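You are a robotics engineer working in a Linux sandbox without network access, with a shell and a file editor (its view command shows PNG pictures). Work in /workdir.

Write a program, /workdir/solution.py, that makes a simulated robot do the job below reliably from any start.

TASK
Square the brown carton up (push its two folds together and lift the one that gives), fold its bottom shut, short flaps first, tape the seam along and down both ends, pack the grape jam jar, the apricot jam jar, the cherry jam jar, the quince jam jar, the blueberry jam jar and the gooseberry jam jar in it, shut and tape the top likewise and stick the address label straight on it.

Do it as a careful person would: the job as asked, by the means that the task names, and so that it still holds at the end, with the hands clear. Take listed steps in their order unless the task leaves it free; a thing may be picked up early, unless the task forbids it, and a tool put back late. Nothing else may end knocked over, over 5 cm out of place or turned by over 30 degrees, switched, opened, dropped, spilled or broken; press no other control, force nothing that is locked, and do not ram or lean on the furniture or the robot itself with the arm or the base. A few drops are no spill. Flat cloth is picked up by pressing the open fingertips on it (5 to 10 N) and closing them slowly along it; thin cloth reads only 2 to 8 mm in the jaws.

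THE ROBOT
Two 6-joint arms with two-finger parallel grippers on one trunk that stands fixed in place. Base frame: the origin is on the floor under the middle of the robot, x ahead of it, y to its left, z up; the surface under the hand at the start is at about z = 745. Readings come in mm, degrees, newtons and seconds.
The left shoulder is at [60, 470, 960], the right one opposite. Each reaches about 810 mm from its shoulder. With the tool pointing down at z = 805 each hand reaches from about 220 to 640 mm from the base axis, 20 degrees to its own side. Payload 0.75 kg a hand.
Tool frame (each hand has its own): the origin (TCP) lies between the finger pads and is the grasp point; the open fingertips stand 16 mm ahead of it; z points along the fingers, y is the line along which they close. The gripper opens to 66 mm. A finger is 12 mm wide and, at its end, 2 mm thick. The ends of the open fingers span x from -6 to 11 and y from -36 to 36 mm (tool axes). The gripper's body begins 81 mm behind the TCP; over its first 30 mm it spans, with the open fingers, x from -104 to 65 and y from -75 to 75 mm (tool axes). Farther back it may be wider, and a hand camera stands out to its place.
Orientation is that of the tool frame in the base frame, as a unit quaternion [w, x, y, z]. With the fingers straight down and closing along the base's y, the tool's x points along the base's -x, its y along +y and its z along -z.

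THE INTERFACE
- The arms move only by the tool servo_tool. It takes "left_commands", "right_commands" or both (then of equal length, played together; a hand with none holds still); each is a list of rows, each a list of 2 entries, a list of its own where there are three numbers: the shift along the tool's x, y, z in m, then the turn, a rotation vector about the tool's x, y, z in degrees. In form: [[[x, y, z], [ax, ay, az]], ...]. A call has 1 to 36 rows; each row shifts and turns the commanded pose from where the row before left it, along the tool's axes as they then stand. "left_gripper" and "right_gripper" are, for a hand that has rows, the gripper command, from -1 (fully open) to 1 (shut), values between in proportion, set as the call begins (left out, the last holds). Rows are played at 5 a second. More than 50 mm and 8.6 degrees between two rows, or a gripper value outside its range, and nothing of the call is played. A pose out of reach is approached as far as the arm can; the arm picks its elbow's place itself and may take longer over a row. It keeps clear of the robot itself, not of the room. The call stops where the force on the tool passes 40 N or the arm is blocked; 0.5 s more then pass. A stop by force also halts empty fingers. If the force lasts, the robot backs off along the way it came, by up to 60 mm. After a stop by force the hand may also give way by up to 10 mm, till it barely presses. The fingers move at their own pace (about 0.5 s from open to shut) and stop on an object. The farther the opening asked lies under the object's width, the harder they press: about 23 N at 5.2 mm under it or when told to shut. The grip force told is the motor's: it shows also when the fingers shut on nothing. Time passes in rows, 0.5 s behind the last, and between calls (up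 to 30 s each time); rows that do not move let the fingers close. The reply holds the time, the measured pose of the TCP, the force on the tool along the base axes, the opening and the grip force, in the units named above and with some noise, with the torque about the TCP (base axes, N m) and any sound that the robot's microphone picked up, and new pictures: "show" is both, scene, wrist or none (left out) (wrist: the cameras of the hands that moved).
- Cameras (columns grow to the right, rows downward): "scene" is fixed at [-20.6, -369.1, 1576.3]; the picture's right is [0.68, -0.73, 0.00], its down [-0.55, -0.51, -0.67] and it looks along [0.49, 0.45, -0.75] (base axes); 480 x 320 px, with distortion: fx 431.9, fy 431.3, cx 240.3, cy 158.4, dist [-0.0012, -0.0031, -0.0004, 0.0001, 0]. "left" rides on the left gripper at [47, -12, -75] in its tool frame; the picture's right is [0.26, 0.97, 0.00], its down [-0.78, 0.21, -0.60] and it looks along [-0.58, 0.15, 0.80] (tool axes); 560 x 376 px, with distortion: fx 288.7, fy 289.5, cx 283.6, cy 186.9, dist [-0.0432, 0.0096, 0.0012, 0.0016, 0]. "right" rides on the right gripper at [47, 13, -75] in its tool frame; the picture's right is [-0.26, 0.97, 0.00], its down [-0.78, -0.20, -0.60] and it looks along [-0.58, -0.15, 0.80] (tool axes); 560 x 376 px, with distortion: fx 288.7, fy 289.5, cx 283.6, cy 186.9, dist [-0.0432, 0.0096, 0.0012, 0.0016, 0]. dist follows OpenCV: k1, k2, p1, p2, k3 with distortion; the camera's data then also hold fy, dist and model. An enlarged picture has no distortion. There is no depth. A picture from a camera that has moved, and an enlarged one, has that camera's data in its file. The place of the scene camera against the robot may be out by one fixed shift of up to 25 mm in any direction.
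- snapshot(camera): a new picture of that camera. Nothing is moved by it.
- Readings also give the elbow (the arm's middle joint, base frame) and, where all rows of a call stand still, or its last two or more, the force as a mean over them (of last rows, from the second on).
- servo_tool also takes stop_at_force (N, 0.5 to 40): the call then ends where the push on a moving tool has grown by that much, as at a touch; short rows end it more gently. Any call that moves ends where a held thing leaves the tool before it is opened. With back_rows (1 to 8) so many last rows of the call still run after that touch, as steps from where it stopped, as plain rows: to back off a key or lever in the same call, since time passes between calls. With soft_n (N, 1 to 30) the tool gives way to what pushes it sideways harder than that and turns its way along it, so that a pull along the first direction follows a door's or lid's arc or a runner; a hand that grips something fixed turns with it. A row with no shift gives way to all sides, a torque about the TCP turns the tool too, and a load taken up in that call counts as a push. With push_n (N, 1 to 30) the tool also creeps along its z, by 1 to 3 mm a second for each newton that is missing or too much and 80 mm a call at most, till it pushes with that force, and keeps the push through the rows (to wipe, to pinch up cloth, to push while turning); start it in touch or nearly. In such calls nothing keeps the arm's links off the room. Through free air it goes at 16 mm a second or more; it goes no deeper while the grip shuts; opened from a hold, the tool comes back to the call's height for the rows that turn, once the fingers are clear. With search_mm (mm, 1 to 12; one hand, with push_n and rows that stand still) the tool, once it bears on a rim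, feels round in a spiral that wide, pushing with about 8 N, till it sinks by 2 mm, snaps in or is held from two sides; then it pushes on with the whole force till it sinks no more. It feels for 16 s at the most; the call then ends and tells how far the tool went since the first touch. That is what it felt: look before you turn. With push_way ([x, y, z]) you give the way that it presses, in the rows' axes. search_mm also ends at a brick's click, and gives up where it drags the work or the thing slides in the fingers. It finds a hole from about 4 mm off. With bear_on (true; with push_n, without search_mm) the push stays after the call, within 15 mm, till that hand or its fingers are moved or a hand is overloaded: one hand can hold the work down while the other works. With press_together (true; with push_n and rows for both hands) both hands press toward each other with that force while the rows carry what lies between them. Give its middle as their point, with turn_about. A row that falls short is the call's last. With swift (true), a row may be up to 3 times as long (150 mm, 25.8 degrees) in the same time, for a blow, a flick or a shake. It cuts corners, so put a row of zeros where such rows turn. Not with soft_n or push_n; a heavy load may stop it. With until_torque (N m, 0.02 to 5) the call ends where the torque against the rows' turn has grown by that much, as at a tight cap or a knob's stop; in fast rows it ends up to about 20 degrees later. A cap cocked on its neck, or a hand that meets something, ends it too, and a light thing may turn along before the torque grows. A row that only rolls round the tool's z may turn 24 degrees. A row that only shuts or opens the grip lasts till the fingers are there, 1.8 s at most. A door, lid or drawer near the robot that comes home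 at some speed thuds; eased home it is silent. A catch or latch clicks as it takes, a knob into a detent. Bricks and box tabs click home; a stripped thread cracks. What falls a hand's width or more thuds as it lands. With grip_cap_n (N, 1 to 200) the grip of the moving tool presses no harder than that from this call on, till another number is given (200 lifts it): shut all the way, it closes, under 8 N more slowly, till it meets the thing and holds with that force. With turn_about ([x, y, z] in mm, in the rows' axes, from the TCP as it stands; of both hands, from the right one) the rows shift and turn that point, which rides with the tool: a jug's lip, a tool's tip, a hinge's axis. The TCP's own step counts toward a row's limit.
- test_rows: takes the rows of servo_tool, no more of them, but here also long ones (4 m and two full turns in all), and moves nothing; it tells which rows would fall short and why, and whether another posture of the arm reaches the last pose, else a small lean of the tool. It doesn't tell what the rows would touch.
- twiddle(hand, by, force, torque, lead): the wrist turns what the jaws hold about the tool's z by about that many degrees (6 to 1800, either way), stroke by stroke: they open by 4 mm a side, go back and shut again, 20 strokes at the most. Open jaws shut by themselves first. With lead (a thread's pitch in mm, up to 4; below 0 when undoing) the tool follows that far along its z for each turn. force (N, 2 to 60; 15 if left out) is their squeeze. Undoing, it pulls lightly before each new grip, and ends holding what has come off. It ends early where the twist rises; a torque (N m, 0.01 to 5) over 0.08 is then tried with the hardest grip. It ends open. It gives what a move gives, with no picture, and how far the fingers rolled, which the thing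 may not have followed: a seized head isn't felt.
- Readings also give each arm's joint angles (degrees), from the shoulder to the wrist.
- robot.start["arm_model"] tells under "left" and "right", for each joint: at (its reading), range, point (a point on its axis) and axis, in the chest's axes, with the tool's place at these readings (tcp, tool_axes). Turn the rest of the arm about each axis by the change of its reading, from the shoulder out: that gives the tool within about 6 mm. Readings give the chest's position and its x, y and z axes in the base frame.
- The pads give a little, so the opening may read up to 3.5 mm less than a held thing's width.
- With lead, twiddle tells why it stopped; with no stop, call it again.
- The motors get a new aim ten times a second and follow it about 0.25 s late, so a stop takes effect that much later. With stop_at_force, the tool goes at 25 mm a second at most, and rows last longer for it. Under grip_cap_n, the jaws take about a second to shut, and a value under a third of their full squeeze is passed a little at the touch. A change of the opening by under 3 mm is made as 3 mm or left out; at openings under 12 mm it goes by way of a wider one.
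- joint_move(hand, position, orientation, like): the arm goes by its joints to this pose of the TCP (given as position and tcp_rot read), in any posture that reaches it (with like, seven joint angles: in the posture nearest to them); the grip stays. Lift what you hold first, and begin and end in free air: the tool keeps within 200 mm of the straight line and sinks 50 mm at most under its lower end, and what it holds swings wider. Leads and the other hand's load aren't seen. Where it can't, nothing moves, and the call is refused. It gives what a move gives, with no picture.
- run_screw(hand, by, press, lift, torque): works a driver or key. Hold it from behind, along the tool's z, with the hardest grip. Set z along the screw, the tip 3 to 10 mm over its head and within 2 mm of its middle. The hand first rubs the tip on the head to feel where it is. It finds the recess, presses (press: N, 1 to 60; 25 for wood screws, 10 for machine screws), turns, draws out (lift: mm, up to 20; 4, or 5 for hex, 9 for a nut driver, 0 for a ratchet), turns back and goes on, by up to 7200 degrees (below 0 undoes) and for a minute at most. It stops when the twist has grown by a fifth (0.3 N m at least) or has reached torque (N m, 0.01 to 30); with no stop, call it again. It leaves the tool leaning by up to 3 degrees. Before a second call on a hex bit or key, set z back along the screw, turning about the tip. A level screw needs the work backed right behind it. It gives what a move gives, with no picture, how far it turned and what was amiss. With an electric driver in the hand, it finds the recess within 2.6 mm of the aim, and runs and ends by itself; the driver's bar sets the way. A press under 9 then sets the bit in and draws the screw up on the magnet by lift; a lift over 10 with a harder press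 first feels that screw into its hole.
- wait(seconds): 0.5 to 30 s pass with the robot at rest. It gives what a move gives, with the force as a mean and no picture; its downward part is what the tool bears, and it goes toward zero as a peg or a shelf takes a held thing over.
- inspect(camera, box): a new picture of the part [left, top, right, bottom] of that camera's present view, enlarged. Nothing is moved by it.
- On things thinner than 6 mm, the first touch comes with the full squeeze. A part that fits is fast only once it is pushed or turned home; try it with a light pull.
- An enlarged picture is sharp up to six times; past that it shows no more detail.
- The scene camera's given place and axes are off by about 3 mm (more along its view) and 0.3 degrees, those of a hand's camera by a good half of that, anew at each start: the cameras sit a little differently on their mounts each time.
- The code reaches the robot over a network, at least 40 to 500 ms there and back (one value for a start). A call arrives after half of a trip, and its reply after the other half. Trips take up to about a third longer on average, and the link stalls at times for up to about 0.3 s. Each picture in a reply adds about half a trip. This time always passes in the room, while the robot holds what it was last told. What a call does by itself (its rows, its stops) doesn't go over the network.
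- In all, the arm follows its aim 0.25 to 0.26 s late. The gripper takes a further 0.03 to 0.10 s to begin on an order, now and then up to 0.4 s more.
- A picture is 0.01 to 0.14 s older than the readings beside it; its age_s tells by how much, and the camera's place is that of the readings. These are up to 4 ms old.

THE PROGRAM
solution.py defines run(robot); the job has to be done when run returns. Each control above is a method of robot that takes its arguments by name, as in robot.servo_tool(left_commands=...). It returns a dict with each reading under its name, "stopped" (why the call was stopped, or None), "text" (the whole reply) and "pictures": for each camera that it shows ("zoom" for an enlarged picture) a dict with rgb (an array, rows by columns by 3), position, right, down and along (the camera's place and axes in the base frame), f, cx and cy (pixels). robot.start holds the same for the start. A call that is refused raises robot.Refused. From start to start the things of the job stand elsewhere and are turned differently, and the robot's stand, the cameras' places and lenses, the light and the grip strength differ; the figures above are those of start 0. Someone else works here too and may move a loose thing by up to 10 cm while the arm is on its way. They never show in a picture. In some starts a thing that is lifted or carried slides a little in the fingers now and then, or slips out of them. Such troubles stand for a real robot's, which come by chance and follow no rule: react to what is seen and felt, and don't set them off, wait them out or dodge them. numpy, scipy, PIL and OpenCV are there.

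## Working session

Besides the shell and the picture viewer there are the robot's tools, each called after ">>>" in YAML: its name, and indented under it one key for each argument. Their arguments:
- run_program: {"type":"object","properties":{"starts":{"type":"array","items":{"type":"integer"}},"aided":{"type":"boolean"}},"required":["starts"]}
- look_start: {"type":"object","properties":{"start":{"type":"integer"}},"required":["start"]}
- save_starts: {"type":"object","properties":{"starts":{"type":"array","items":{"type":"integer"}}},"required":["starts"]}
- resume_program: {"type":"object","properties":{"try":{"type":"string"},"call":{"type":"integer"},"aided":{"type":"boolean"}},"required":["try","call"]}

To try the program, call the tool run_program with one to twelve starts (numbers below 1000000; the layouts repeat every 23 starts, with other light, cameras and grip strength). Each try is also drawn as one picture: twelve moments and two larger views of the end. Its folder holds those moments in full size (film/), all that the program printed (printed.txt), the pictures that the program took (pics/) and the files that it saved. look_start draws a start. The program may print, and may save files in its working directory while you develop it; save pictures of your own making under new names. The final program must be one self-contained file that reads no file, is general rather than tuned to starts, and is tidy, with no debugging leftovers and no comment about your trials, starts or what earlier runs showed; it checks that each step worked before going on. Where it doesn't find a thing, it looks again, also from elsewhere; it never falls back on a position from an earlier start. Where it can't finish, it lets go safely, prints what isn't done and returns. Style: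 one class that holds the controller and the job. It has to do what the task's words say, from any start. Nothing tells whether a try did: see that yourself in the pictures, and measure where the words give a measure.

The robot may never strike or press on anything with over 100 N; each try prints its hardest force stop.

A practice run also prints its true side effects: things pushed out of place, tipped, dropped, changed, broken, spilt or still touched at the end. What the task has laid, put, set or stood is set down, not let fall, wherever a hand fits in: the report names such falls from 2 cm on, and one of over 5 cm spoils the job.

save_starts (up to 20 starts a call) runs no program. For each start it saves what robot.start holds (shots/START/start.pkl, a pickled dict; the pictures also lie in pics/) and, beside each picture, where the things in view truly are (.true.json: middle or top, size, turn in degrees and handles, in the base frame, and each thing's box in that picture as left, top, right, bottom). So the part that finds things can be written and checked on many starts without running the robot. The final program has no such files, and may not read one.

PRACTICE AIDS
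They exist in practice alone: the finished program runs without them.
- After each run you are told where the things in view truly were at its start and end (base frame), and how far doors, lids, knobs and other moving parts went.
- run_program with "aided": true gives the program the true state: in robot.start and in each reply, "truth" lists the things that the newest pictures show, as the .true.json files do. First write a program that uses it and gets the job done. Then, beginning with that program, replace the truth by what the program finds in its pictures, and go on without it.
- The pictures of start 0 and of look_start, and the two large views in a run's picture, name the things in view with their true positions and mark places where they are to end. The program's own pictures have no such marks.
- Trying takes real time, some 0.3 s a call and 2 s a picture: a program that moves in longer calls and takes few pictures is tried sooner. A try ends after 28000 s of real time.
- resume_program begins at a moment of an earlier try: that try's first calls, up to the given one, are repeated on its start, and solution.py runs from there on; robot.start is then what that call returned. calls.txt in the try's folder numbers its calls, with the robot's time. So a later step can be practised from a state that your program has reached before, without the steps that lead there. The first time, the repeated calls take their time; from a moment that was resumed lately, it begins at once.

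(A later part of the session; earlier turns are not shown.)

```bash
cd /workdir && cat p1_geo.py
```

```text
"""Set up a flat carton, pack six jam jars in it, tape it shut and label it."""
from contextlib import suppress
from functools import cache, partial
from heapq import heappop, heappush
from itertools import product, takewhile

import cv2
import numpy as np
from scipy.spatial.transform import Rotation

HANDS = ("left", "right")
SIDE = {"left": -1, "right": 1}
EX, EY, EZ = np.eye(3)
TABLE = 745.0

# The arm: its six joints leave out the third reading, which never moves.
LIMITS = np.array([[-175, 175], [-104, 70], [2, 178], [-175, 175], [-105, 126], [-175, 175.0]])
PEDESTAL, UPPER_ARM, FOREARM, HAND, ELBOW_BEND = 127.0, 305.94, 300.0, 199.7, 11.31
FRICTION = np.array([0.245, 0.19, 0.41, 0.09, 0.09, 0.26])
FRICTION_OF_LOAD = np.array([0, 0.37, 0, 0, 0, 0])
SOFTNESS = np.array([0.65, 0.169, 0.144, 0.58, 0.412, 0.93])
LEVERS = np.array([8, 8, 6, 3, 3.5, 0.8])
TIP = np.array([3, 0, 16.0])
NO_LOAD = 0.0, np.zeros(3), np.zeros((0, 3))

# The carton: half its inner length and width, its board, and its flaps (long, short).
LONG, SHORT, BOARD = 100.0, 70.0, 3.5
HINGE, FLAP = (48.5, 44.5), (70.0, 71.0)
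OPEN, SPRUNG, SHUT = (0, 0, 0, 0), (52, 85, 52, 85), (90, 90, 90, 90)
WORK_YAW = -36.5
CARTON_SPREAD = np.array([15, 15, 8, 0, 10, 12, 12, 12, 12, 2, 2, 2, 2])
FLAT_SPREAD = CARTON_SPREAD * (np.arange(13) < 3)
# Where along the flat's edges the hands may squeeze it.
ALONGS = range(-70, 136, 34)

# The jars in the order of packing, and where they go in the carton.
JARS = ("grape", "apricot", "cherry", "quince", "blueberry", "gooseberry")
SLOTS = ((1, -1), (-1, -1), (1, 1), (-1, 1), (0, -1), (0, 1))
JAR_RADIUS, JAR_HEIGHT, LID_LEVEL = 25.0, 57.0, TABLE + 67

# The tape gun in its own frame: from the middle of the handle, x toward the roller and z along the roll's axis.
ROLL, ROLLER = np.array([129, 25.5, 0.0]), np.array([234.5, -34, 0.0])
GRASP = np.array([48, -7, 34.0])
GUN_LEVEL, GUN_MASS, GUN_CENTRE = TABLE + 29, 0.62, np.array([109, 28, 0.0])
# The outline of the roller's way round the carton: along the seam, above it, and the gun's tilt.
TAPE_WAY = ((135, 50, -19), (130, -35, -18), (118, -35, -13), (116, -10, -13), (109, 16, -19), (-40, 12, -25),
            (-108, 12, -45), (-131, -4, -51), (-127, -14, -55), (-121, -40, -55), (-114, -42, -36), (-145, 30, -30),
            (0, 55, -25))

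LABEL_LENGTH, LABEL_WIDTH, LABEL_LEVEL = 114.0, 76.0, TABLE + 75

# Colours, as log ratios of red to green and green to blue: the table's, and for others their angle in that plane,
# how far it may be off and their least depth.
WOOD = np.array([0.33, 0.38])
HUES = {"grape": (-52, 40, 0.1), "apricot": (65, 18, 0.45), "cherry": (7, 28, 0.2), "quince": (86, 18, 0.3),
        "blueberry": (-116, 35, 0.15), "gooseberry": (120, 30, 0.2), "red": (7, 30, 0.2)}


# ---------------------------------------------------------------------- vectors and poses

def vec(*a):
    return np.array(a, float)


def unit(v):
    return np.asarray(v, float) / np.linalg.norm(v)


def rot(axis, degrees=1.0):
    return cv2.Rodrigues(np.asarray(axis, float) * np.radians(degrees))[0]


def rotvec(R):
    return Rotation.from_matrix(R).as_rotvec(degrees=True)


def cos(degrees):
    return np.cos(np.radians(degrees))


def sin(degrees):
    return np.sin(np.radians(degrees))


def wrap(degrees):
    return (degrees + 180) % 360 - 180


def heading(yaw):
    return vec(cos(yaw), sin(yaw), 0)


def yaw_of(way):
    return np.degrees(np.arctan2(way[1], way[0]))


def slant(toward, lean):
    """The way down, leaning by so many degrees toward a level way."""
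    return toward * sin(lean) - EZ * cos(lean)


def frame(z, x=None, y=None):
    """Axes with the given z, and x or y as near as may be to the one given."""
    z = unit(z)
    if x is None:
        x = np.cross(y, z)
    x = unit(x - z * (z @ x))
    return np.c_[x, np.cross(z, x), z]


def down(yaw=0.0, pitch=0.0, roll=0.0):
    """Tool axes with the fingers down; a negative pitch leans them toward the yaw's way."""
    return rot(EZ, yaw) @ rot(EY, pitch) @ rot(EX, roll) @ np.diag([-1.0, 1, -1])


def tips_at(point, R):
    """The pose that has the middle of the fingertips at the point."""
    return point - R @ TIP, R


def moved(pose, by):
    return pose[0] + by, pose[1]


def backed(pose, distance):
    return moved(pose, -distance * pose[1][:, 2])


def behind(pose):
    """By how much the wrist is farther back than the robot's own body allows near the table."""
    return 178 - (pose[0] - HAND * pose[1][:, 2])[0]


def ahead(pose):
    return moved(pose, max(0, behind(pose)) * EX)


def fork(point, way, lean, side, roll, width):
    """The rear finger's pad at the point, to push along a level way; the hand leans back, and aside by `side`."""
    R = rot(way, side) @ frame(slant(way, lean), x=roll * np.cross(way, EZ))
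    across = R[:, 1] * np.sign(R[:, 1] @ way)
    return tips_at(point + across * width / 2 + 6 * abs(sin(side)) * EZ, R)


def claw(point, way, aside, rise, roll):
    """One open finger's pad at the point, facing along the way and upward; the hand comes in from aside."""
    face = (way * cos(12) - aside * sin(12)) * cos(22) + EZ * sin(22)
    level = unit(np.cross(EZ, face))
    level *= np.sign(level @ aside)
    upward = np.cross(face, level)
    back = level * cos(rise) + upward * np.sign(upward[2]) * sin(rise)
    R = frame(-back * cos(5) - face * sin(5), y=roll * (face * cos(5) - back * sin(5)))
    return tips_at(point + R @ vec(-6 * np.sign(R[:, 0] @ way), 33 * roll, 0), R)


def looking(hand, target, yaw, rise, distance):
    """The pose from which the hand's camera sees the target between the open fingers."""
    way, camera = slant(heading(yaw), 90 - rise), vec(47, 12.5 * SIDE[hand], -75)
    R = frame(way, y=heading(yaw + 90)) @ frame(6 * EZ - camera, y=EY).T
    return target - distance * way - R @ camera, R


def line(start, waypoints, step=30.0, turn=6.0, about=TIP):
    """Poses along straight legs, on which the tool point `about` moves evenly."""
    (p0, R0), poses = start, []
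    for p, R in waypoints:
        v, a, b = rotvec(R0.T @ R), p0 + R0 @ about, p + R @ about
        n = int(np.ceil(max(1, np.linalg.norm(p - p0) / step, np.linalg.norm(v) / turn)))
        for t in np.arange(1, n + 1) / n:
            Rt = R0 @ rot(v, t)
            poses.append((a + (b - a) * t - Rt @ about, Rt))
        p0, R0 = p, R
    return poses


def best(options, score, enough=10.0):
    """The first option that scores enough, else the best one, with its score."""
    top = None, -9999.0
    for option in options:
        value = score(option)
        if value >= enough:
            return option, value
        if value > top[1] + 0.3:
            top = option, value
    return top


# ---------------------------------------------------------------------- the arms

def arm_at(hand, tilt=(0, 0)):
    """An arm's side, shoulder and base axes, with its pedestal tilted about x and y."""
    axes = rot((*tilt, 0))
    return SIDE[hand], vec(60, -470 * SIDE[hand], 960 - PEDESTAL) + PEDESTAL * axes[:, 2], axes


AS_READ = {hand: arm_at(hand) for hand in HANDS}


def off_shoulder(hand, pose):
    """How far the hand keeps from the upright through its own shoulder."""
    return min(np.linalg.norm((p - AS_READ[hand][1])[:2]) for p in (pose[0], backed(pose, HAND)[0]))


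def chain(arm, q):
    """Elbow, wrist, tool axes and joint axes at these joint angles."""
    s, shoulder, base = arm
    R1 = base @ rot(EZ, s * q[0])
    R3 = R1 @ rot(EY, q[1] + q[2])
    R4 = R3 @ rot(EZ, s * q[3])
    R = R4 @ rot(EY, q[4]) @ rot(EZ, s * q[5])
    elbow = shoulder + R1 @ vec(sin(q[1] + ELBOW_BEND), 0, cos(q[1] + ELBOW_BEND)) * UPPER_ARM
    axes = np.array([s * R1[:, 2], R1[:, 1], R1[:, 1], s * R3[:, 2], R4[:, 1], s * R[:, 2]])
    return elbow, elbow + R3[:, 2] * FOREARM, R, axes


def fk(arm, q):
    _, wrist, R, _ = chain(arm, q)
    return wrist + R[:, 2] * HAND, R


def ik(arm, pose, near=None, flip=0):
    """Joint angles for a pose: those nearest to `near`, else with the given wrist flip; None if out of reach."""
    (s, shoulder, base), (p, R) = arm, pose
    w = (p - R[:, 2] * HAND - shoulder) @ base
    d = np.linalg.norm(w)
    if not 60 < d < UPPER_ARM + FOREARM - 1:
        return None
    lift = np.degrees(np.arccos((UPPER_ARM**2 + d * d - FOREARM**2) / (2 * UPPER_ARM * d)))
    bend = np.degrees(np.arccos((UPPER_ARM**2 + FOREARM**2 - d * d) / (2 * UPPER_ARM * FOREARM)))
    q1, q2, q3 = yaw_of(w), np.degrees(np.arccos(w[2] / d)) - lift - ELBOW_BEND, 180 - bend + ELBOW_BEND
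    M = (base @ rot(EZ, q1) @ rot(EY, q2 + q3)).T @ R
    q4, q5, q6 = yaw_of(M[:, 2]), np.degrees(np.arccos(np.clip(M[2, 2], -1, 1))), yaw_of((-M[2, 0], M[2, 1]))
    both = [vec(s * q1, q2, q3, s * q4, q5, s * q6),
            vec(s * q1, q2, q3, s * wrap(q4 + 180), -q5, s * wrap(q6 + 180))]
    if near is None:
        return both[flip]
    return min((near + wrap(q - near) for q in both), key=lambda q: abs(q - near).sum())


def follow(arm, poses, q):
    """Joint angles along the poses, going on from q; None if one is out of reach."""
    angles = []
    for pose in poses:
        q = None if q is None else ik(arm, pose, q)
        if q is None:
            return None
        angles.append(q)
    return np.array(angles)


def margin(q):
    """Degrees left to the nearest joint limit."""
    return -999.0 if q is None else min((q - LIMITS[:, 0]).min(), (LIMITS[:, 1] - q).min())


def comfort(angles):
    """How far a run of joint angles keeps from the limits, a straight wrist and a straight elbow."""
    if angles is None:
        return -999.0
    return 2 * min(margin(angles) - 6, (angles[:, 4] * np.sign(angles[0, 4])).min() - 10, angles[:, 2].min() - 28)


def sag(arm, q, load, push):
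    """Degrees by which each joint gives way to gravity and to the tool's push.

    The load is a mass and its place in the tool; the push is a force in the base frame and its place in the tool.
    """
    elbow, wrist, R, axes = chain(arm, q)
    shoulder, weight = arm[1], -9.81 * EZ
    forces = [((shoulder + elbow) / 2, 0.55 * weight), ((elbow + wrist) / 2, 0.78 * weight),
              (wrist + R @ vec(-9, 0, 95), 0.87 * weight), (wrist + R @ (load[1] + HAND * EZ), load[0] * weight),
              (wrist + R @ (push[3:] + HAND * EZ), -push[:3])]
    places, forces = np.array(forces).transpose(1, 0, 2)
    pivots = zip([shoulder] * 2 + [elbow] + [wrist] * 3, (0, 0, 1, 2, 2, 2), axes)
    return SOFTNESS * [np.cross(places[k:] - pivot, forces[k:]).sum(0) @ axis for pivot, k, axis in pivots] / 1000


# ---------------------------------------------------------------------- shapes and distances

def block(low, high, place=(0, 0, 0), axes=np.eye(3)):
    """A box from corner to corner in the given frame, as its middle, axes and half sizes."""
    low, high = vec(*low), vec(*high)
    return place + axes @ (low + high) / 2, axes, abs(high - low) / 2


def skin(blocks, spacing=20.0):
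    """Points all over the faces of the blocks."""
    points = []
    for middle, axes, half in blocks:
        grid = np.stack(np.meshgrid(*[np.linspace(-1, 1, 2 + int(2 * h / spacing)) for h in half]), -1).reshape(-1, 3)
        points.append(middle + (grid[abs(grid).max(1) == 1] * half) @ axes.T)
    return np.concatenate(points)


def gaps(points, blocks):
    """Each point's distance from the nearest block; negative inside one."""
    out = np.full(len(points), 99.0)
    centre, radius = (points.max(0) + points.min(0)) / 2, np.linalg.norm(np.ptp(points, axis=0)) / 2
    for middle, axes, half in blocks:
        if (abs((centre - middle) @ axes) - half).max() < radius + 40:
            d = abs((points - middle) @ axes) - half
            out = np.minimum(out, np.sqrt((np.maximum(d, 0) ** 2).sum(1)) + np.minimum(d.max(1), 0))
    return out


# The gripper's body in the tool frame: rail, hand camera, depth camera and motor.
BODY = [block((-22, -75, -108), (22, 75, -81)), block((20, -28, -104), (65, 28, -76)),
        block((-104, -23, -147), (-40, 23, -103)), block((-42, -32, -200), (28, 32, -108))]
BODY_SKIN = skin(BODY, 24)
PLATFORM = block((-300, -700, 774), (184, 700, 845))
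TABLE_TOP = block((0, -900, TABLE - 99), (999, 900, TABLE))
GUN = [block((-65, -11, -15), (70, 11, 15)), block((70, -30, -29), (180, 78, 29)),
       block((150, -47, -29), (246, 0, 29))]


def bulk(name, x):
    """Blocks round the named thing, given its place and its yaw (of a jar: the height of its lid)."""
    place, axes = vec(*x[:2], TABLE), rot(EZ, x[2])
    if name in JARS:
        return [block((-23, -23, 0), (23, 23, x[2] - TABLE), place)]
    return {"tape gun": [(place + axes @ middle + (GUN_LEVEL - TABLE) * EZ, axes, half) for middle, _, half in GUN],
            "label": [block((-33, -60, 0), (85, 60, 75), place, axes), block((-60, -41, 50), (57, 41, 76), place, axes)],
            "board": [block((-135, -90, -30), (135, 90, 10), place, axes)],
            "leaflet": [block((0, -210, 0), (20, 210, 282), place, axes @ rot(EY, 20))]}[name]


def finger_skin(width):
    """Points on the edges of both tapered fingers, from their tips back."""
    t = np.linspace(0, 90, 10)
    x, inner, outer = np.minimum(6 + 0.33 * t, 30), 0.09 * t, np.minimum(2 + 0.42 * t, 24)
    return np.stack([np.c_[TIP[0] + a * x, b * (width / 2 + y), TIP[2] - t]
                     for a in (-1, 1) for b in (-1, 1) for y in (inner, outer)], 1).reshape(-1, 3)


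def clearance(arm, q, blocks, width=66.0):
    """The distance of hand and forearm from the blocks; only the fingers may come down to the table."""
    elbow, wrist, R, _ = chain(arm, q)
    hand = wrist + (np.r_[BODY_SKIN, finger_skin(width)] + HAND * EZ) @ R.T
    return min(gaps(hand, blocks).min(), gaps(np.linspace(wrist, elbow, 9), blocks).min() - 42,
               hand[:len(BODY_SKIN), 2].min() - TABLE)


def arm_blocks(arm, q):
    elbow, wrist, R, _ = chain(arm, q)
    p = wrist + HAND * R[:, 2]
    return [(p + R @ middle, R, half) for middle, _, half in BODY] + [
        block((-20, -45, -81), (20, 45, -20), p, R),
        block((-40, -40, -30), (40, 40, FOREARM), wrist, frame(elbow - wrist, x=EZ + 0.01))]


# ---------------------------------------------------------------------- the jars

def jar_axis(x):
    """The way from a jar's foot to its lid. Its state is its lid's x and y, its yaw, its lid's z, and its tilt."""
    return -slant(-heading(x[2]), x[4])


def jar_middle(x):
    return x[[0, 1, 3]] - (JAR_HEIGHT / 2 - 5) * jar_axis(x)


def across_jar(middle, yaw, lean, roll):
    """The jaws on both sides of a jar's middle, leaning toward the yaw's way."""
    R = frame(slant(heading(yaw), lean), y=roll * heading(yaw + 90))
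    return tips_at(middle + TIP[2] * R[:, 2], R)


# ---------------------------------------------------------------------- the carton

def carton(x, y, yaw, roll=0, skew=90, upper=OPEN, lower=OPEN):
    """A carton's state. Its own z runs from the lower to the upper flaps; `skew` is 90 when it is square.

    The flaps are given by how far they are folded in, on the walls at its -y, +x, +y and -x.
    """
    return vec(x, y, yaw, roll, skew, *upper, *lower)


def carton_corners(state):
    side = vec(cos(state[4]), sin(state[4]), 0)
    return [a * LONG * EX + b * SHORT * side for a, b in ((-1, -1), (1, -1), (1, 1), (-1, 1))]


def own_plates(state):
    """The four walls and the eight flaps as blocks, in the carton's own frame."""
    corners, walls, flaps = carton_corners(state), [], [[], []]
    for k in range(4):
        a, b = corners[k], corners[(k + 1) % 4]
        half, hinge = (LONG, SHORT)[k % 2], HINGE[k % 2]
        along = (b - a) / (2 * half)
        axes = np.array([[along[0], -along[1], 0], [along[1], along[0], 0], [0, 0, 1]])
        middle = (a + b) / 2 - BOARD / 2 * axes[:, 1]
        walls.append((middle, axes, vec(half, BOARD / 2, hinge)))
        for end, sign in enumerate((1, -1)):
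            turned = axes @ rot(EX, -sign * state[5 + 4 * end + k])
            flaps[end].append((middle + sign * (hinge * EZ + FLAP[k % 2] / 2 * turned[:, 2]), turned,
                               vec(half - 2, BOARD / 2, FLAP[k % 2] / 2)))
    return walls + flaps[0] + flaps[1]


def carton_pose(state, own=None):
    """The carton's middle and axes as it rests on the table."""
    K = rot(EZ, state[2]) @ rot(EX, state[3])
    lowest = min(K[2] @ middle - abs(K[2] @ axes) @ half for middle, axes, half in own or own_plates(state))
    return vec(state[0], state[1], TABLE - lowest), K


def plates(state):
    own = own_plates(state)
    M, K = carton_pose(state, own)
    return [(M + K @ middle, K @ axes, half) for middle, axes, half in own]


def hinge_of(M, way, long):
    """The middle of the upper hinge whose flap folds along the way."""
    return M - ((SHORT if long else LONG) + BOARD / 2) * way + HINGE[not long] * EZ


def on_flap(M, way, long, angle, radius):
    """A point on the outside of that flap, folded in by the angle."""
    return hinge_of(M, way, long) + rot(np.cross(EZ, way), angle) @ (radius * EZ - BOARD / 2 * way)


def pinching(state, flap, angle, radius, along, lean, roll):
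    """The jaws on an upper flap of the upright carton, from above and leaning along the flap."""
    middle, axes, half = plates(state)[flap]
    way, edge = axes[:, 1], -axes[:, 0]
    turn = rot(edge, angle)
    return tips_at(middle + half[2] * EZ + turn @ (radius * EZ + along * edge),
                   turn @ frame(slant(edge, lean), y=roll * way))


def changed(state, place=None, yaw=None, roll=None, skew=None, upper=None):
    new = state.copy()
    for part, value in ((slice(2), place), (2, yaw), (3, roll), (4, skew), (slice(5, 9), upper)):
        if value is not None:
            new[part] = value
    return new


def opened(flat):
    """The flat as it springs back once its far fold has been raised."""
    return changed(flat, flat[:2] - 15 * heading(flat[2])[:2], skew=39)


def is_shut(state, lower=False):
    return state[5 + 4 * lower:9 + 4 * lower].min() > 72


def plainest(state):
    """The same carton, told so that a lying open one has a skew under 90, and a flat one has no bent flaps."""
    x, y, yaw, roll, skew = state[:5]
    if roll > 45 and skew > 100 and not is_shut(state, lower=True):
        return plainest(carton(x, y, wrap(yaw + 180), roll, 180 - skew, state[[9, 12, 11, 10]], state[[5, 8, 7, 6]]))
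    return carton(x, y, yaw, roll, np.clip(skew, 1.5, 15)) if skew < 15 else state


def postures(state):
    """The ways in which the carton may have come to rest, were it let fall or knocked over."""
    x, y, yaw = state[:3]
    if not is_shut(state) and not is_shut(state, lower=True):
        return [carton(x, y, yaw, *posture) for posture in ((90, 2), (90, 40), (90, 85), (0, 40), (0, 90), (0, 140))]
    return [carton(x, y, yaw, upper=upper, lower=lower) for upper, lower in ((SHUT, OPEN), (OPEN, SHUT), (SHUT, SHUT))] + [
        carton(x, y, yaw, 90, lower=SHUT)]


def outline(*states):
    return np.concatenate([skin(plates(state), 40) for state in states])


def ground(state):
    """The point of the table under the carton's middle, and the level ways along and across the carton."""
    return vec(state[0], state[1], TABLE), heading(state[2]), heading(state[2] + 90)


def diagonal(skew):
    """The length of the diagonal between the two folds, and its angle from the long walls."""
    half = LONG * EX + SHORT * heading(skew)
    return 2 * np.linalg.norm(half), yaw_of(half)


# ---------------------------------------------------------------------- how the hands meet the carton

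def inward(yaw, force):
    """The pushes of both hands toward each other; the left one's is along the yaw."""
    return {hand: -SIDE[hand] * force * heading(yaw) for hand in HANDS}


def squeezing(hand, turn, along, roll, state, gap=0, up=0):
    """Both open fingers against the edge of the flat that faces this way from its length."""
    middle, out, edge = ground(changed(state, yaw=state[2] + turn))
    half = LONG + SHORT + 2 if turn % 180 == 0 else HINGE[0] + FLAP[0]
    out = out * -SIDE[hand]
    return tips_at(middle + along * edge + (half + gap + 6) * out + (up + 1) * EZ, frame(slant(-out, 8), x=roll * out))


def pinning(side, state, along, lean, turn, roll, across, height):
    """The shut fingers, aslant, on the ledge by which the flat's lower flap juts out on the right (side 1) or left.

    Once they are on it, the hand leans back out of the way of the rising walls.
    """
    middle, u, v = ground(state)
    v = side * v
    way = rot(EZ, side * turn) @ v
    R = frame(slant(way, np.interp(across, (104, 108), (47, lean))), x=roll * np.cross(way, EZ))
    return tips_at(middle + along * u - (across + 1 + 6 * abs(sin(turn))) * v + (height + 1.4) * EZ, R)


def hooking(side, aside, rise, state, angle, beyond=0, radius=2 * SHORT):
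    """One finger behind the flat's far fold, which has risen by the angle."""
    middle, u, v = ground(state)
    point = middle + (LONG - SHORT + beyond + radius * cos(angle)) * u + side * aside * v + radius * sin(angle) * EZ
    return claw(point, -u, side * v, rise, side)


def fold_line(state):
    """The yaw of the line through the standing tube's two folds, from right to left."""
    return (state[2] + diagonal(state[4])[1]) % 180


def cradling(hand, state, skew, gap=0, width=26):
    """The half-open jaws round a fold of the standing tube, as it is squeezed from this state to that skew."""
    length, angle = diagonal(skew)
    out = -SIDE[hand] * heading(fold_line(state) - angle + skew / 2)
    point = vec(*state[:2], TABLE + 138) - SIDE[hand] * (length / 2 + gap) * heading(fold_line(state))
    R = frame(slant(-out, 60), x=-EZ)
    depth = (width / 2 * cos(skew / 2) - BOARD) / sin(skew / 2)
    return tips_at(point - depth * out + 6 * R[:, 0] * np.sign(R[:, 0] @ out), R)


def carrying(start, end, lift, flap, along, turn, pitch, roll):
    """Poses that take an upper long flap in the jaws, lift the carton by it and set it down in another state.

    The jaws bend the flap outward: by the pitch as they take it, and then by as much as the carton's weight does.
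    They leave toward the flap's middle, or a finger would catch on the corner of the next flap.
    """
    own, outward = own_plates(start), (flap - 1) * EY
    point, out = own[flap][0] + vec(along, 0, HINGE[0] + 14), rot(EZ, end[2]) @ outward

    def holding(share, bend):
        (M, K), bent = carton_pose(start + (end - start) * share, own), rot(np.cross(EZ, outward), bend)
        return tips_at(M + K @ point, K @ bent @ frame(rot(EY, turn) @ -EZ, y=roll * EY))

    taking, down_again = holding(0, pitch), moved(holding(1, 8), 3 * EZ + 10 * out)
    held = [moved(holding(share, 10), lift * EZ) for share in np.linspace(max(pitch - 10, 0) / 90, 1, 10)]
    landing = moved(down_again, 14 * EZ - 14 * out)
    leaving = moved(backed(down_again, 80), -0.28 * along * heading(end[2]))
    return [moved(taking, 75 * carton_pose(start, own)[1][:, 2]), taking, *held, landing, down_again, leaving]


def folding(M, way, long, width, along, lean, side, roll, angle, radius, out=0):
    """A finger's pad on the outside of a flap."""
    point = on_flap(M, way, long, angle, radius) + along * np.cross(EZ, way) - out * way
    return fork(point, way, lean, side, roll, width)


def creeping(M, way, along, side, roll, angle, radius, out=0, lean=None):
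    """The shut fingers on the outside of a long flap, with the hand far over to one end of it."""
    edge = np.cross(EZ, way)
    lean = np.interp(angle, (0, 90), (28, 10)) if lean is None else lean
    point = on_flap(M, way, True, angle, radius) + along * edge - out * way + 6 * sin(side) * EZ
    return tips_at(point, rot(edge, -lean) @ frame(slant(edge, side), y=roll * way))


def tipping(hand, roll, point, yaw, swing, gap):
    """A finger's pad on an end wall, level with the point."""
    way = -SIDE[hand] * heading(yaw)
    R = rot(heading(yaw), -swing) @ frame(slant(way, 30), x=roll * heading(yaw + 90))
    return tips_at(point - (LONG + BOARD + gap) * way + 33 * R[:, 1] * np.sign(R[:, 1] @ way), R)


def clasping(hand, swing, roll, state, gap=0, up=0):
    """A finger's pad on the middle of an end wall of the upright carton."""
    return tipping(hand, roll, carton_pose(state)[0] + (10 + up) * EZ, state[2], swing, gap)


def caging(hand, quarter, lean, state, gap=0, up=0):
    """The open jaws round a corner of the upright carton, halfway up its walls."""
    (M, K), out = carton_pose(state), SIDE[hand] * heading(state[2] - 45 + quarter)
    corner = max((K @ corner for corner in carton_corners(state)), key=out.dot)
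    R = frame(slant(-out, lean), x=-EZ)
    return tips_at(M + corner + (gap / cos(45) - 28) * out + up * EZ + 6 * R[:, 0], R)


def gun_axes(u, tilt):
    """The gun's axes as it runs against the way u, roller down; a negative tilt has the roller trail."""
    x, z = slant(-u, tilt), np.cross(u, EZ)
    return np.c_[x, np.cross(z, x), z]
```

```bash
cd /workdir && cat p4_vis.py; cat dev2.py | head -120
```

```text
    # ------------------------------------------------------------------ cameras

    def view(self, hand):
        """A new picture of a hand's camera, with the camera put where it truly is."""
        picture = self.call("snapshot", camera=hand)["pictures"][hand]
        axes = Rotation.from_matrix(np.c_[picture["right"], picture["down"], picture["along"]]).as_matrix()
        p, R = self.read_pose(hand)
        view = {key: picture[key] for key in ("rgb", "f", "fy", "cx", "cy", "dist")}
        view.update(hand=hand, q=self.read_joints(hand), in_tool=((picture["position"] - p) @ R, R.T @ axes),
                    tool=self.measured(hand), arm=self.other_arm(hand), tint=self.tint[hand],
                    clear=clear_of_fingers(picture["rgb"]))
        view["C"], view["R"] = camera_pose(view, self.errors[hand])
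        return view

    def survey(self):
        """Pictures of the whole table from both hands, in varied postures."""
        stations = [(350, 420, 1070, 0, 15, 0), (420, 560, 1080, 75, 8, 0), (340, 240, 1060, 25, 15, 0),
                    (330, 190, 1050, 95, 0, 0), (250, 310, 960, 110, 30, -40), (430, 140, 920, 0, -20, -30),
                    (290, 20, 1030, -10, 40, 50), (400, 40, 980, -80, 40, 50), (280, 290, 1040, -30, 40, 30)]
        views = []
        for hand in HANDS:
            self.park(hand)
        for hand, s in SIDE.items():
            for x, y, z, yaw, pitch, roll in stations:
                self.go(hand, (vec(x, -s * y, z), down(s * yaw, pitch, s * roll)))
                views.append(self.view(hand))
            self.park(hand)
        return views

    def calibrate(self, views, pairs, rays, blocks=()):
        """Find the errors of both arms and their cameras that make all views agree.

        The marks that the pairs of rays go to lie on the table or on top of the blocks.
        """
        spread = np.tile([2, 0.4, 0.4, 3, 3, 3, 1.8, 1.8, 1.8, 0.18, 0.18, 0.18, 0.2, 0.2], 2)

        def on_table(x):
            errors = dict(zip(HANDS, x.reshape(2, -1)))
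            C, R = (np.array(a)[pairs] for a in zip(*[camera_pose(view, errors[view["hand"]]) for view in views]))
            ways = np.einsum("nkij,nkj->nki", R, rays)
            ways /= -ways[..., 2:]
            return C + ways * (C[..., 2:] - TABLE), ways

        def misfit(x):
            gap, parallax = (a[:, 0, :2] - a[:, 1, :2] for a in on_table(x))
            return (gap - heights[:, None] * parallax).ravel()

        x, heights = np.concatenate([self.errors[hand] for hand in HANDS]), np.zeros(len(pairs))
        places, ways = on_table(x)
        for height in np.arange(0, 78, 0.5) if blocks else ():
            heights[gaps((places - height * ways).mean(1), blocks) <= 0.25] = height
        for scale in (4, 2, 1.5, 1, 1, 1, 1) if blocks else (30, 15, 8, 5, 4, 3, 3):
            r = misfit(x)
            J = np.array([misfit(x + d) - r for d in np.eye(len(x)) * 1e-3]).T / 1e-3
            weighted = J.T * (0.1 / (scale**2 + (r * r).reshape(-1, 2).sum(1).repeat(2)))
            x = x - np.linalg.solve(weighted @ J + np.diag(spread**-2), weighted @ r + x / spread**2)
        self.note("calibrated", len(pairs), np.median(abs(misfit(x))).round(2), x.reshape(2, -1).round(2).tolist())
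        if blocks and np.median(abs(misfit(x))) > 1.2:
            raise RuntimeError("the pictures don't agree")
        for hand, errors in zip(HANDS, x.reshape(2, -1)):
            self.q[hand] = self.q[hand] + (errors - self.errors[hand])[:6]
            self.errors[hand], self.arm[hand] = errors, arm_at(hand, errors[12:])
        for view in views:
            view["C"], view["R"] = camera_pose(view, self.errors[view["hand"]])

    def look(self, hand, target, yaw, rises=(60, 70, 50), distances=(340, 300, 400)):
        """A view of the target from about this direction, as near to it as suits the arm."""
        poses = [looking(hand, target, yaw + turn, rise, distance) for turn in (0, 20, -20, 40, -40, 70, -70)
                 for distance in distances for rise in rises]
        options = [(pose,) for pose in poses if off_shoulder(hand, pose) > 150]
        self.go(hand, self.plan(hand, lambda pose: pose, options, [()], self.around(hand))())
        if self.last[hand + "_gripper_width"] < 60:
            self.grip(hand, 66)
        return self.view(hand)

    def put(self, name, place):
        self.places[name], self.things[name] = place, bulk(name, place)

    def sight(self, name, views, guess, span, turns=(0,), spread=(10, 10, 6), lead=None, least=0.33):
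        """Search the views for a thing round the guess, and tell whether it was found."""
        taken = [place for other, place in self.places.items() if other != name and {name, other} <= set(JARS)]
        place, support = locate(views, *LOOKS[name], guess, spread, span, turns, lead=lead, taken=taken)
        self.note_sight(name, place, support)
        if borne_out(support) > least:
            self.put(name, place)
        return borne_out(support) > least

    def sight_all(self, views):
        """Search the survey for all things, each in its part of the table; lids least like the card come first."""
        self.places, missing = {}, []
        for name in sorted(JARS, key=lambda name: -abs(HUES[name][0] - HUES["apricot"][0])):
            guess = np.mean([*self.places.values()] or [vec(440, 330, LID_LEVEL)], 0)
            if not self.sight(name, views, guess, 290 - 25 * len(self.places), spread=(10, 10, 0)):
                missing.append(name)
        missing += [name for name, x, y, span, turns in (("tape gun", 330, -450, 200, range(-40, 41, 8)),
                                                         ("label", 480, -260, 200, range(-60, 61, 10)))
                    if not self.sight(name, [view for view in views if view["hand"] == "right"], vec(x, y, 0), span, turns)]
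        if missing:
            raise RuntimeError("not to be seen: " + ", ".join(missing))
        jars = np.array([self.places[name][:2] for name in JARS])
        guess = vec(*np.median(jars, 0), yaw_of(np.linalg.svd(jars - jars.mean(0))[2][0]))
        if not self.sight("board", views, guess, 40, range(-30, 31, 10)):
            self.put("board", guess)
        if not self.sight("leaflet", views[::2], vec(630, 0, 0), 120, range(-24, 25, 6), (20, 20, 8)):
            self.put("leaflet", vec(590, 0, 0))
        flat, _ = locate(views[2::3] + views[6::9], "card", plates, carton(400, 0, 0, 90, 2), FLAT_SPREAD, 170,
                         range(-90, 90, 8))
        self.box = max((flat, changed(flat, yaw=wrap(flat[2] + 180))), key=partial(slots_in, views))

    def find_things(self):
        """Survey the table, calibrate the arms on its grain, and find everything on it."""
        views = self.survey()
        marks = common_marks(views)
        self.calibrate(views, *marks)
        for hand in HANDS:
            self.tint[hand][:] = table_tint([view for view in views if view["hand"] == hand])
        self.sight_all(views)
        self.calibrate(views, *marks, self.fixed("tape gun", "leaflet", "unseen")[1:] + plates(self.box))
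        self.sight_all(views)
        self.things.pop("unseen", None)
        self.find_carton()

    def find(self, hand, name, yaw, aside=(0, 0, 0), least=0.33, **options):
        """Look at a thing, and from elsewhere too, until it is seen twice at one place."""
        views = []
        for turn, span, turned in ((0, 110, 32), (50, 110, 32), (-50, 160, 64), (0, 220, 96), (50, 220, 96)):
            before, turns = self.places[name], (0,) if name in JARS else range(-turned, turned + 1, 8)
            views.append(self.look(hand, vec(*before[:2], TABLE + 60) + aside, yaw + turn, **options))
            seen = self.sight(name, views[-2:], before, span, turns, lead=1, least=least)
            if seen and abs(self.places[name] - before).max() < 7:
                return
        raise RuntimeError(f"the {name} isn't to be seen")

    def find_jar(self, name):
        """Look from several sides at a jar that may have fallen, until its state is found twice alike."""
        state, views = vec(*self.places[name][:2], 0, TABLE, 0), []
        taken = [self.places[other] for other in JARS if other != name]
        for turn, distance in ((0, 400), (60, 300), (-60, 300), (100, 280), (-100, 280), (0, 260)):
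            target = vec(*state[:2], TABLE + 30)
            yaw = yaw_of(target - self.arm["left"][1]) + turn
            views.append(self.look("left", target, yaw, (48, 58, 68), (distance, distance + 50)))
            before, (state, sureness) = state, locate_jar(views[-4:], name, state, 100 + 25 * len(views), taken)
            self.note_jar(name, views, state, sureness)
            if sureness < 0.36:
                state = before
            elif len(views) > 2 and np.linalg.norm(jar_middle(state) - jar_middle(before)) < 7 and state[4] == before[4]:
                self.put(name, jar_middle(state) + JAR_HEIGHT / 2 * EZ)
                return state
        raise RuntimeError(f"the {name} jam jar isn't to be seen")

    def find_carton(self, *guesses, hands=HANDS, thorough=False):
        """Look at the carton, which should be near one of these states; if it isn't, look from more sides and search."""
        guesses = guesses or [self.box]
        self.box = guesses[0]
        for hand in hands:
            self.park(hand)
        views, others = [self.view(hand) for hand in hands], self.fixed("leaflet")[1:]
        found = fit_carton(views, guesses, others)
        if (thorough or borne_out(found[1]) < 0.55 or abs(found[0] - self.box)[:2].max() > 45
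                or min(abs(found[0] - guess)[5:9].max() for guess in guesses) > 30):
            self.box = changed(found[0], upper=guesses[0][5:9])
            for hand in hands:
                views.append(self.look(hand, carton_pose(self.box)[0], 45 * SIDE[hand], (55, 45), (450, 400)))
                self.park(hand)
            found = fit_carton(views, [self.box, found[0], *guesses], others)
        if borne_out(found[1]) < 0.52:
            found = likeliest([found, fit_carton(views, postures(found[0]), others, 170, range(-180, 180, 10))], 15)
        self.note_box(views, guesses, *found)
        if borne_out(found[1]) < 0.38:
            self.box = guesses[0]
            raise RuntimeError("the carton isn't to be seen")
        self.box = plainest(found[0])
        if self.box[4] < 15:
            ways = [changed(self.box, yaw=wrap(self.box[2] + turn)) for turn in (0, 180)]
            self.box = max(ways, key=lambda way: slots_in(views, way) + 0.1 * cos(way[2] - guesses[0][2]))

    def check_place(self, name, before, place, support, least=0.37, within=7):
        """Have a thing looked for that doesn't seem to be at its place, unless it has just been found there again."""
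        doubted = self.doubts.pop(name, before + 99)
        if abs(place - before)[:3].max() < within and (support - least).sum() > -0.5:
            return place
        if abs(doubted - before)[:3].max() < 5:
            return before
        self.doubts[name] = before
        raise RuntimeError(f"the {name} isn't where it was")

    def confirm(self, *hands, within=7):
        """Just before a touch: the carton's state, if it is still where it was seen."""
        views, flat = [self.view(hand) for hand in hands or HANDS], self.box[4] <= 15
        spread = FLAT_SPREAD if flat else carton_spread(self.box)
        found = locate(views, "card", plates, self.box, spread, 110, (0, -12, 12), self.fixed("leaflet")[1:], 8)
        self.note_box(views, [self.box], *found)
        return self.check_place("carton", self.box, *found, 0.25, 13 if flat else within)

    def confirm_thing(self, hand, name):
        """Likewise for another thing."""
        found = fit([self.view(hand)], *LOOKS[name], self.places[name], (5, 5, 0.5) if name in JARS else (2, 2, 2))
        self.note_sight(name, *found)
        return self.check_place(name, self.places[name], *found)


from scipy.optimize import least_squares
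import resource, pickle, traceback, copy, time, os, sys
np.set_printoptions(precision=1, suppress=True, linewidth=250)
WALLS = ('front', 'right', 'back', 'left')
def short(t): return t['name'].replace('brown carton ', '').replace(' jam jar', '')
def true_tube(T):
    """middle, axes (u, n, w) and skew from truth parts"""
    def res(x):
        K = rot(x[3:6]); u, n, w = K.T; s = u*cos(x[6]) + n*sin(x[6]); A = x[:3] - 100*u - 70*s
        P = [A, A+200*u, A+200*u+140*s, A+140*s, A]; o = []
        for k, name in enumerate(WALLS):
            d = unit(P[k+1]-P[k]); m = np.cross(w, d); c = (P[k]+P[k+1])/2 - 1.75*m
            t = T.get('brown carton' if k == 0 else name+' wall')
            if t: o += list(c - t['centre'])
            if t and k: o += list(30*(w - t['axis'])) + [2*((180-x[6] if k == 2 else x[6]) - t['now'])]
            for e, sg in (('bottom', 1), ('top', -1)):
                t = T.get(f'{name} {e} flap')
                if t:
                    pv = c + sg*HINGE[k % 2]*w
                    o += list(pv - t['pivot']) + list(.5*(pv + 35.5*(sg*w*cos(t['now']) + m*sin(t['now'])) - t['centre'])) + list(30*(-sg*d - t['axis']))
        return np.array(o)
    if len(res(np.zeros(7))) < 15: return None
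    for v in ([90,0,0], [0,0,0], [180,0,0], [-90,0,0], [0,0,120], [0,170,0], [60,60,60]):
        s = least_squares(res, np.r_[350, 0, 800, v, 60], max_nfev=60)
        if np.sqrt(np.mean(s.fun**2)) < 1.5: return s.x[:3], rot(s.x[3:6]), s.x[6]
def true_state(T, guess):
    fit = true_tube(T)
    if fit is None: return None
    M, K, th = fit; G = rot(EZ, guess[2]) @ rot(EX, guess[3]); out = []
    for S, order, flip in (((1,1,1), (0,1,2,3), 0), ((-1,-1,1), (2,3,0,1), 0), ((1,-1,-1), (2,1,0,3), 1), ((-1,1,-1), (0,3,2,1), 1)):
        A = K*S; yaw = yaw_of(A[:, 0]); roll = np.degrees(np.arctan2(A[2, 1], A[2, 2]))
        fl = [T.get(f'{WALLS[k]} {e} flap', {}).get('now', guess[5+4*i+j]) for i, e in enumerate(('top', 'bottom') if flip else ('bottom', 'top')) for j, k in enumerate(order)]
        out.append((np.trace(G.T @ A), vec(*M[:2], guess[2]+wrap(yaw-guess[2]), roll, 180-th if flip else th, *fl), M[2], np.degrees(np.arcsin(A[2, 0]))))
    return max(out, key=lambda o: o[0])[1:]
def fmt(s): return ' '.join(f'{x:.0f}' for x in s[:2]) + ' y%.1f r%.0f k%.1f [' % tuple(s[2:5]) + ' '.join(f'{x:.0f}' for x in s[5:9]) + '|' + ' '.join(f'{x:.0f}' for x in s[9:]) + ']'
class Dev(Packer):
    SKIP = ('robot', 'last', 'f', 'LOG', 'ST', 'n', 'DATA', 'fresh', 't0', 'last_view', 'troubles', 'stage', 'surveyed', 'way_back')
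    def __init__(s, robot):
        s.f = open('log.txt', 'w'); s.LOG = []; s.ST = {}; s.n = 0; s.T = {}; s.fresh = {}; s.DATA = []; s.stage = ''; s.quiet = 0; s.troubles = 0; s.t0 = time.time()
        s.dry = getattr(robot, 'dry', False) is True
        super().__init__(robot); s.absorb(robot.start)
        if 'RESUME' in globals() and not s.dry:
            s.n, S = pickle.load(open('/workdir/runs/'+RESUME[0]+'/st.pkl', 'rb'))[RESUME[1]]; s.__dict__.update(S)
            if 'AT' in globals():
                s.n = AT[0]; s.box = carton(*AT[1])
                for h in HANDS: s.resync(h)
                s.find_carton()
    def absorb(s, r):
        if r.get('truth') is not None and r.get('pictures'):
            s.fresh = {short(t): t for t in r['truth']}
            for n, t in s.fresh.items():
                if n in s.T and (n in JARS or n in ('red tape gun', 'label feeder', 'jam jar board', 'jam parcel leaflet')) and not s.way_back and t['centre'][2] < 790 and s.T[n]['centre'][2] < 790 and np.linalg.norm(vec(*t['centre'])-s.T[n]['centre']) > 8: s.note('MOVED', n, s.T[n]['centre'], t['centre'], s.T[n].get('yaw'), t.get('yaw'), 'call', s.n)
            s.T.update(s.fresh)
    def mark(s, name):
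        s.ST[name] = (s.n, copy.deepcopy({k: v for k, v in s.__dict__.items() if k not in s.SKIP and not callable(v)}))
        pickle.dump(s.ST, open('st.pkl', 'wb')); s.note('MARK', name, 'call', s.n, 't%.0f' % s.last['t'], 'cpu%.0f' % time.process_time(), 'mb%d' % (resource.getrusage(0).ru_maxrss/1024))
    def note(s, *a):
        if str(a[0]) != 'choose' or not s.quiet: print(*a, file=s.f, flush=True)
    def opening(s, *a):
        s.quiet += 1; r = super().opening(*a); s.quiet -= 1; return r
    def choose(s, *a, **k):
        s.quiet += 1; r = super().choose(*a, **k); s.quiet -= 1; return r
    def plan(s, hand, *a, **k):
        maker, value = s.choose(hand, *a, **k)
        if value < 8: s.note('  PLAN', hand, sys._getframe(1).f_code.co_name, round(value), [x for x in maker.args if np.isscalar(x)])
        if value < -8: raise RuntimeError(f"the {hand} hand has no room")
        return maker
    def call(s, tool, **a):
        r = super().call(tool, **a); s.n += 1; s.absorb(r)
        if tool in ('servo_tool', 'joint_move') and not s.dry:
            hands = [h for h in HANDS if h+'_commands' in a or a.get('hand') == h]
            o = f"{s.n} {sys._getframe(1).f_code.co_name[0]}{s.where()}"
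            for h in hands: o += f" |{h[0]} {s.measured(h)[0].round()} e{s.lag(h).round(1)} F{np.array(r[h+'_ft_force']).round()} w{r[h+'_gripper_width']:.0f}"
            if r.get('stopped'): o += ' STOP ' + r['stopped'][:130]
            if 'out of reach' in r['text']: o += ' TEXT ' + r['text'][r['text'].find('out of reach')-20:][:260].replace('\n', ' ')
            if r.get('heard'): o += ' HEARD ' + str(r['heard'])
            s.note('.' + ' '.join(o.replace('. ', ' ').replace('.]', ']').replace('-0 ', '0 ').replace('-0]', '0]').split()).replace('[ ', '['))
        return r
    def where(s):
        f = sys._getframe(2)
        while f.f_code.co_name in ('play', 'move', 'swing', 'go', 'shift', 'grip', 'move_both', 'go_both', 'call', 'roll'): f = f.f_back
        return f' {f.f_code.co_name}:{f.f_lineno}'
    def view(s, hand):
        if s.dry: return {'hand': hand}
        v = super().view(hand); v['truth'] = s.fresh; v['n'] = s.n; v['arms'] = {h: (s.arm[h], s.read_joints(h)+s.errors[h][:6], s.last[h+'_gripper_width']) for h in HANDS}
        s.last_view = v; return v
    def scene(s):
        s.call('snapshot', camera='scene'); return s.fresh
    def keep(s, kind, views, **k):
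        s.DATA.append(dict(kind=kind, stage=s.stage, n=s.n, views=[{**{k: x for k, x in v.items() if k not in ('colour', 'likeness')}, 'rgb': cv2.imencode('.png', v['rgb'])[1], 'clear': None} for v in views], things=copy.deepcopy(s.things), **k))
    def truth_of(s, views):
        T = {}
        for v in views: T.update(v['truth'])
        return T
    def aided(s): return s.robot.start.get('truth') is not None or bool(s.T)
    def note_box(s, views, guesses, x, support):
        true = None; by = sys._getframe(1).f_code.co_name
        if s.aided(): true = true_state({**s.scene(), **s.truth_of(views)}, x); true = true and true[0]
        s.keep('carton', views, guesses=list(guesses), true=true, by=by, found=x)
        e = '' if true is None else ' err ' + ' '.join('%.0f' % v for v in (x-true)[:9])
        bad = true is not None and (abs(x-true)[:5].max() > 6 or abs(x-true)[5:9].max() > 12) or borne_out(support) < 0.55
        s.note('  BOX' if by == 'find_carton' else '  CONF' if bad else '.conf', fmt(x), '%.2f/%d' % (borne_out(support), len(support)) + (e if bad or by == 'find_carton' else ''))
    def note_views(s, kind, views): s.keep(kind, views, box=s.box)
    def note_sight(s, name, x, support):
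        t = s.T.get({'tape gun': 'red tape gun', 'label': 'address label'}.get(name, name)); e = ''
        if t and name not in ('board', 'leaflet'):
            true = vec(*t['handles'][0][:2], t['yaw']) if name == 'tape gun' else vec(*t['centre'][:2], t['yaw']+90 if name == 'label' else t['centre'][2]+28.5)
            e = 'err ' + ' '.join('%.0f' % v for v in x-true)
        by = sys._getframe(2).f_code.co_name; quiet = by in ('sight_all', '<listcomp>') or (borne_out(support) > .5 and (not e or abs(x-true).max() < 7))
        if by not in ('sight_all', '<listcomp>'): s.keep('sight', [s.last_view], name=name, found=x, true=t, by=by)
        s.note('.see' if quiet else '  SEE', by, name, ' '.join('%.0f' % v for v in x), '%.2f/%d' % (borne_out(support), len(support)), e)
    def note_jar(s, name, views, x, support):
        t = s.fresh.get(name) if s.aided() else None
        s.keep('jar', views[-1:], name=name, found=x, true=t, k=len(views), places=dict(s.places))
        s.note('  JAR', name, len(views), jar_middle(x).round(), 'yaw %.0f tilt %.0f' % (x[2], x[4]), '%.2f' % support, *(('err', (jar_middle(x)-t['centre']).round(), 'true tilt', t['tilt'], t['yaw']) if t else ()))
    def note_seat(s, seat, support):
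        s.keep('seat', [s.last_view], found=seat); g = s.aided() and s.scene().get('red tape gun'); e = ''
        if g:
```

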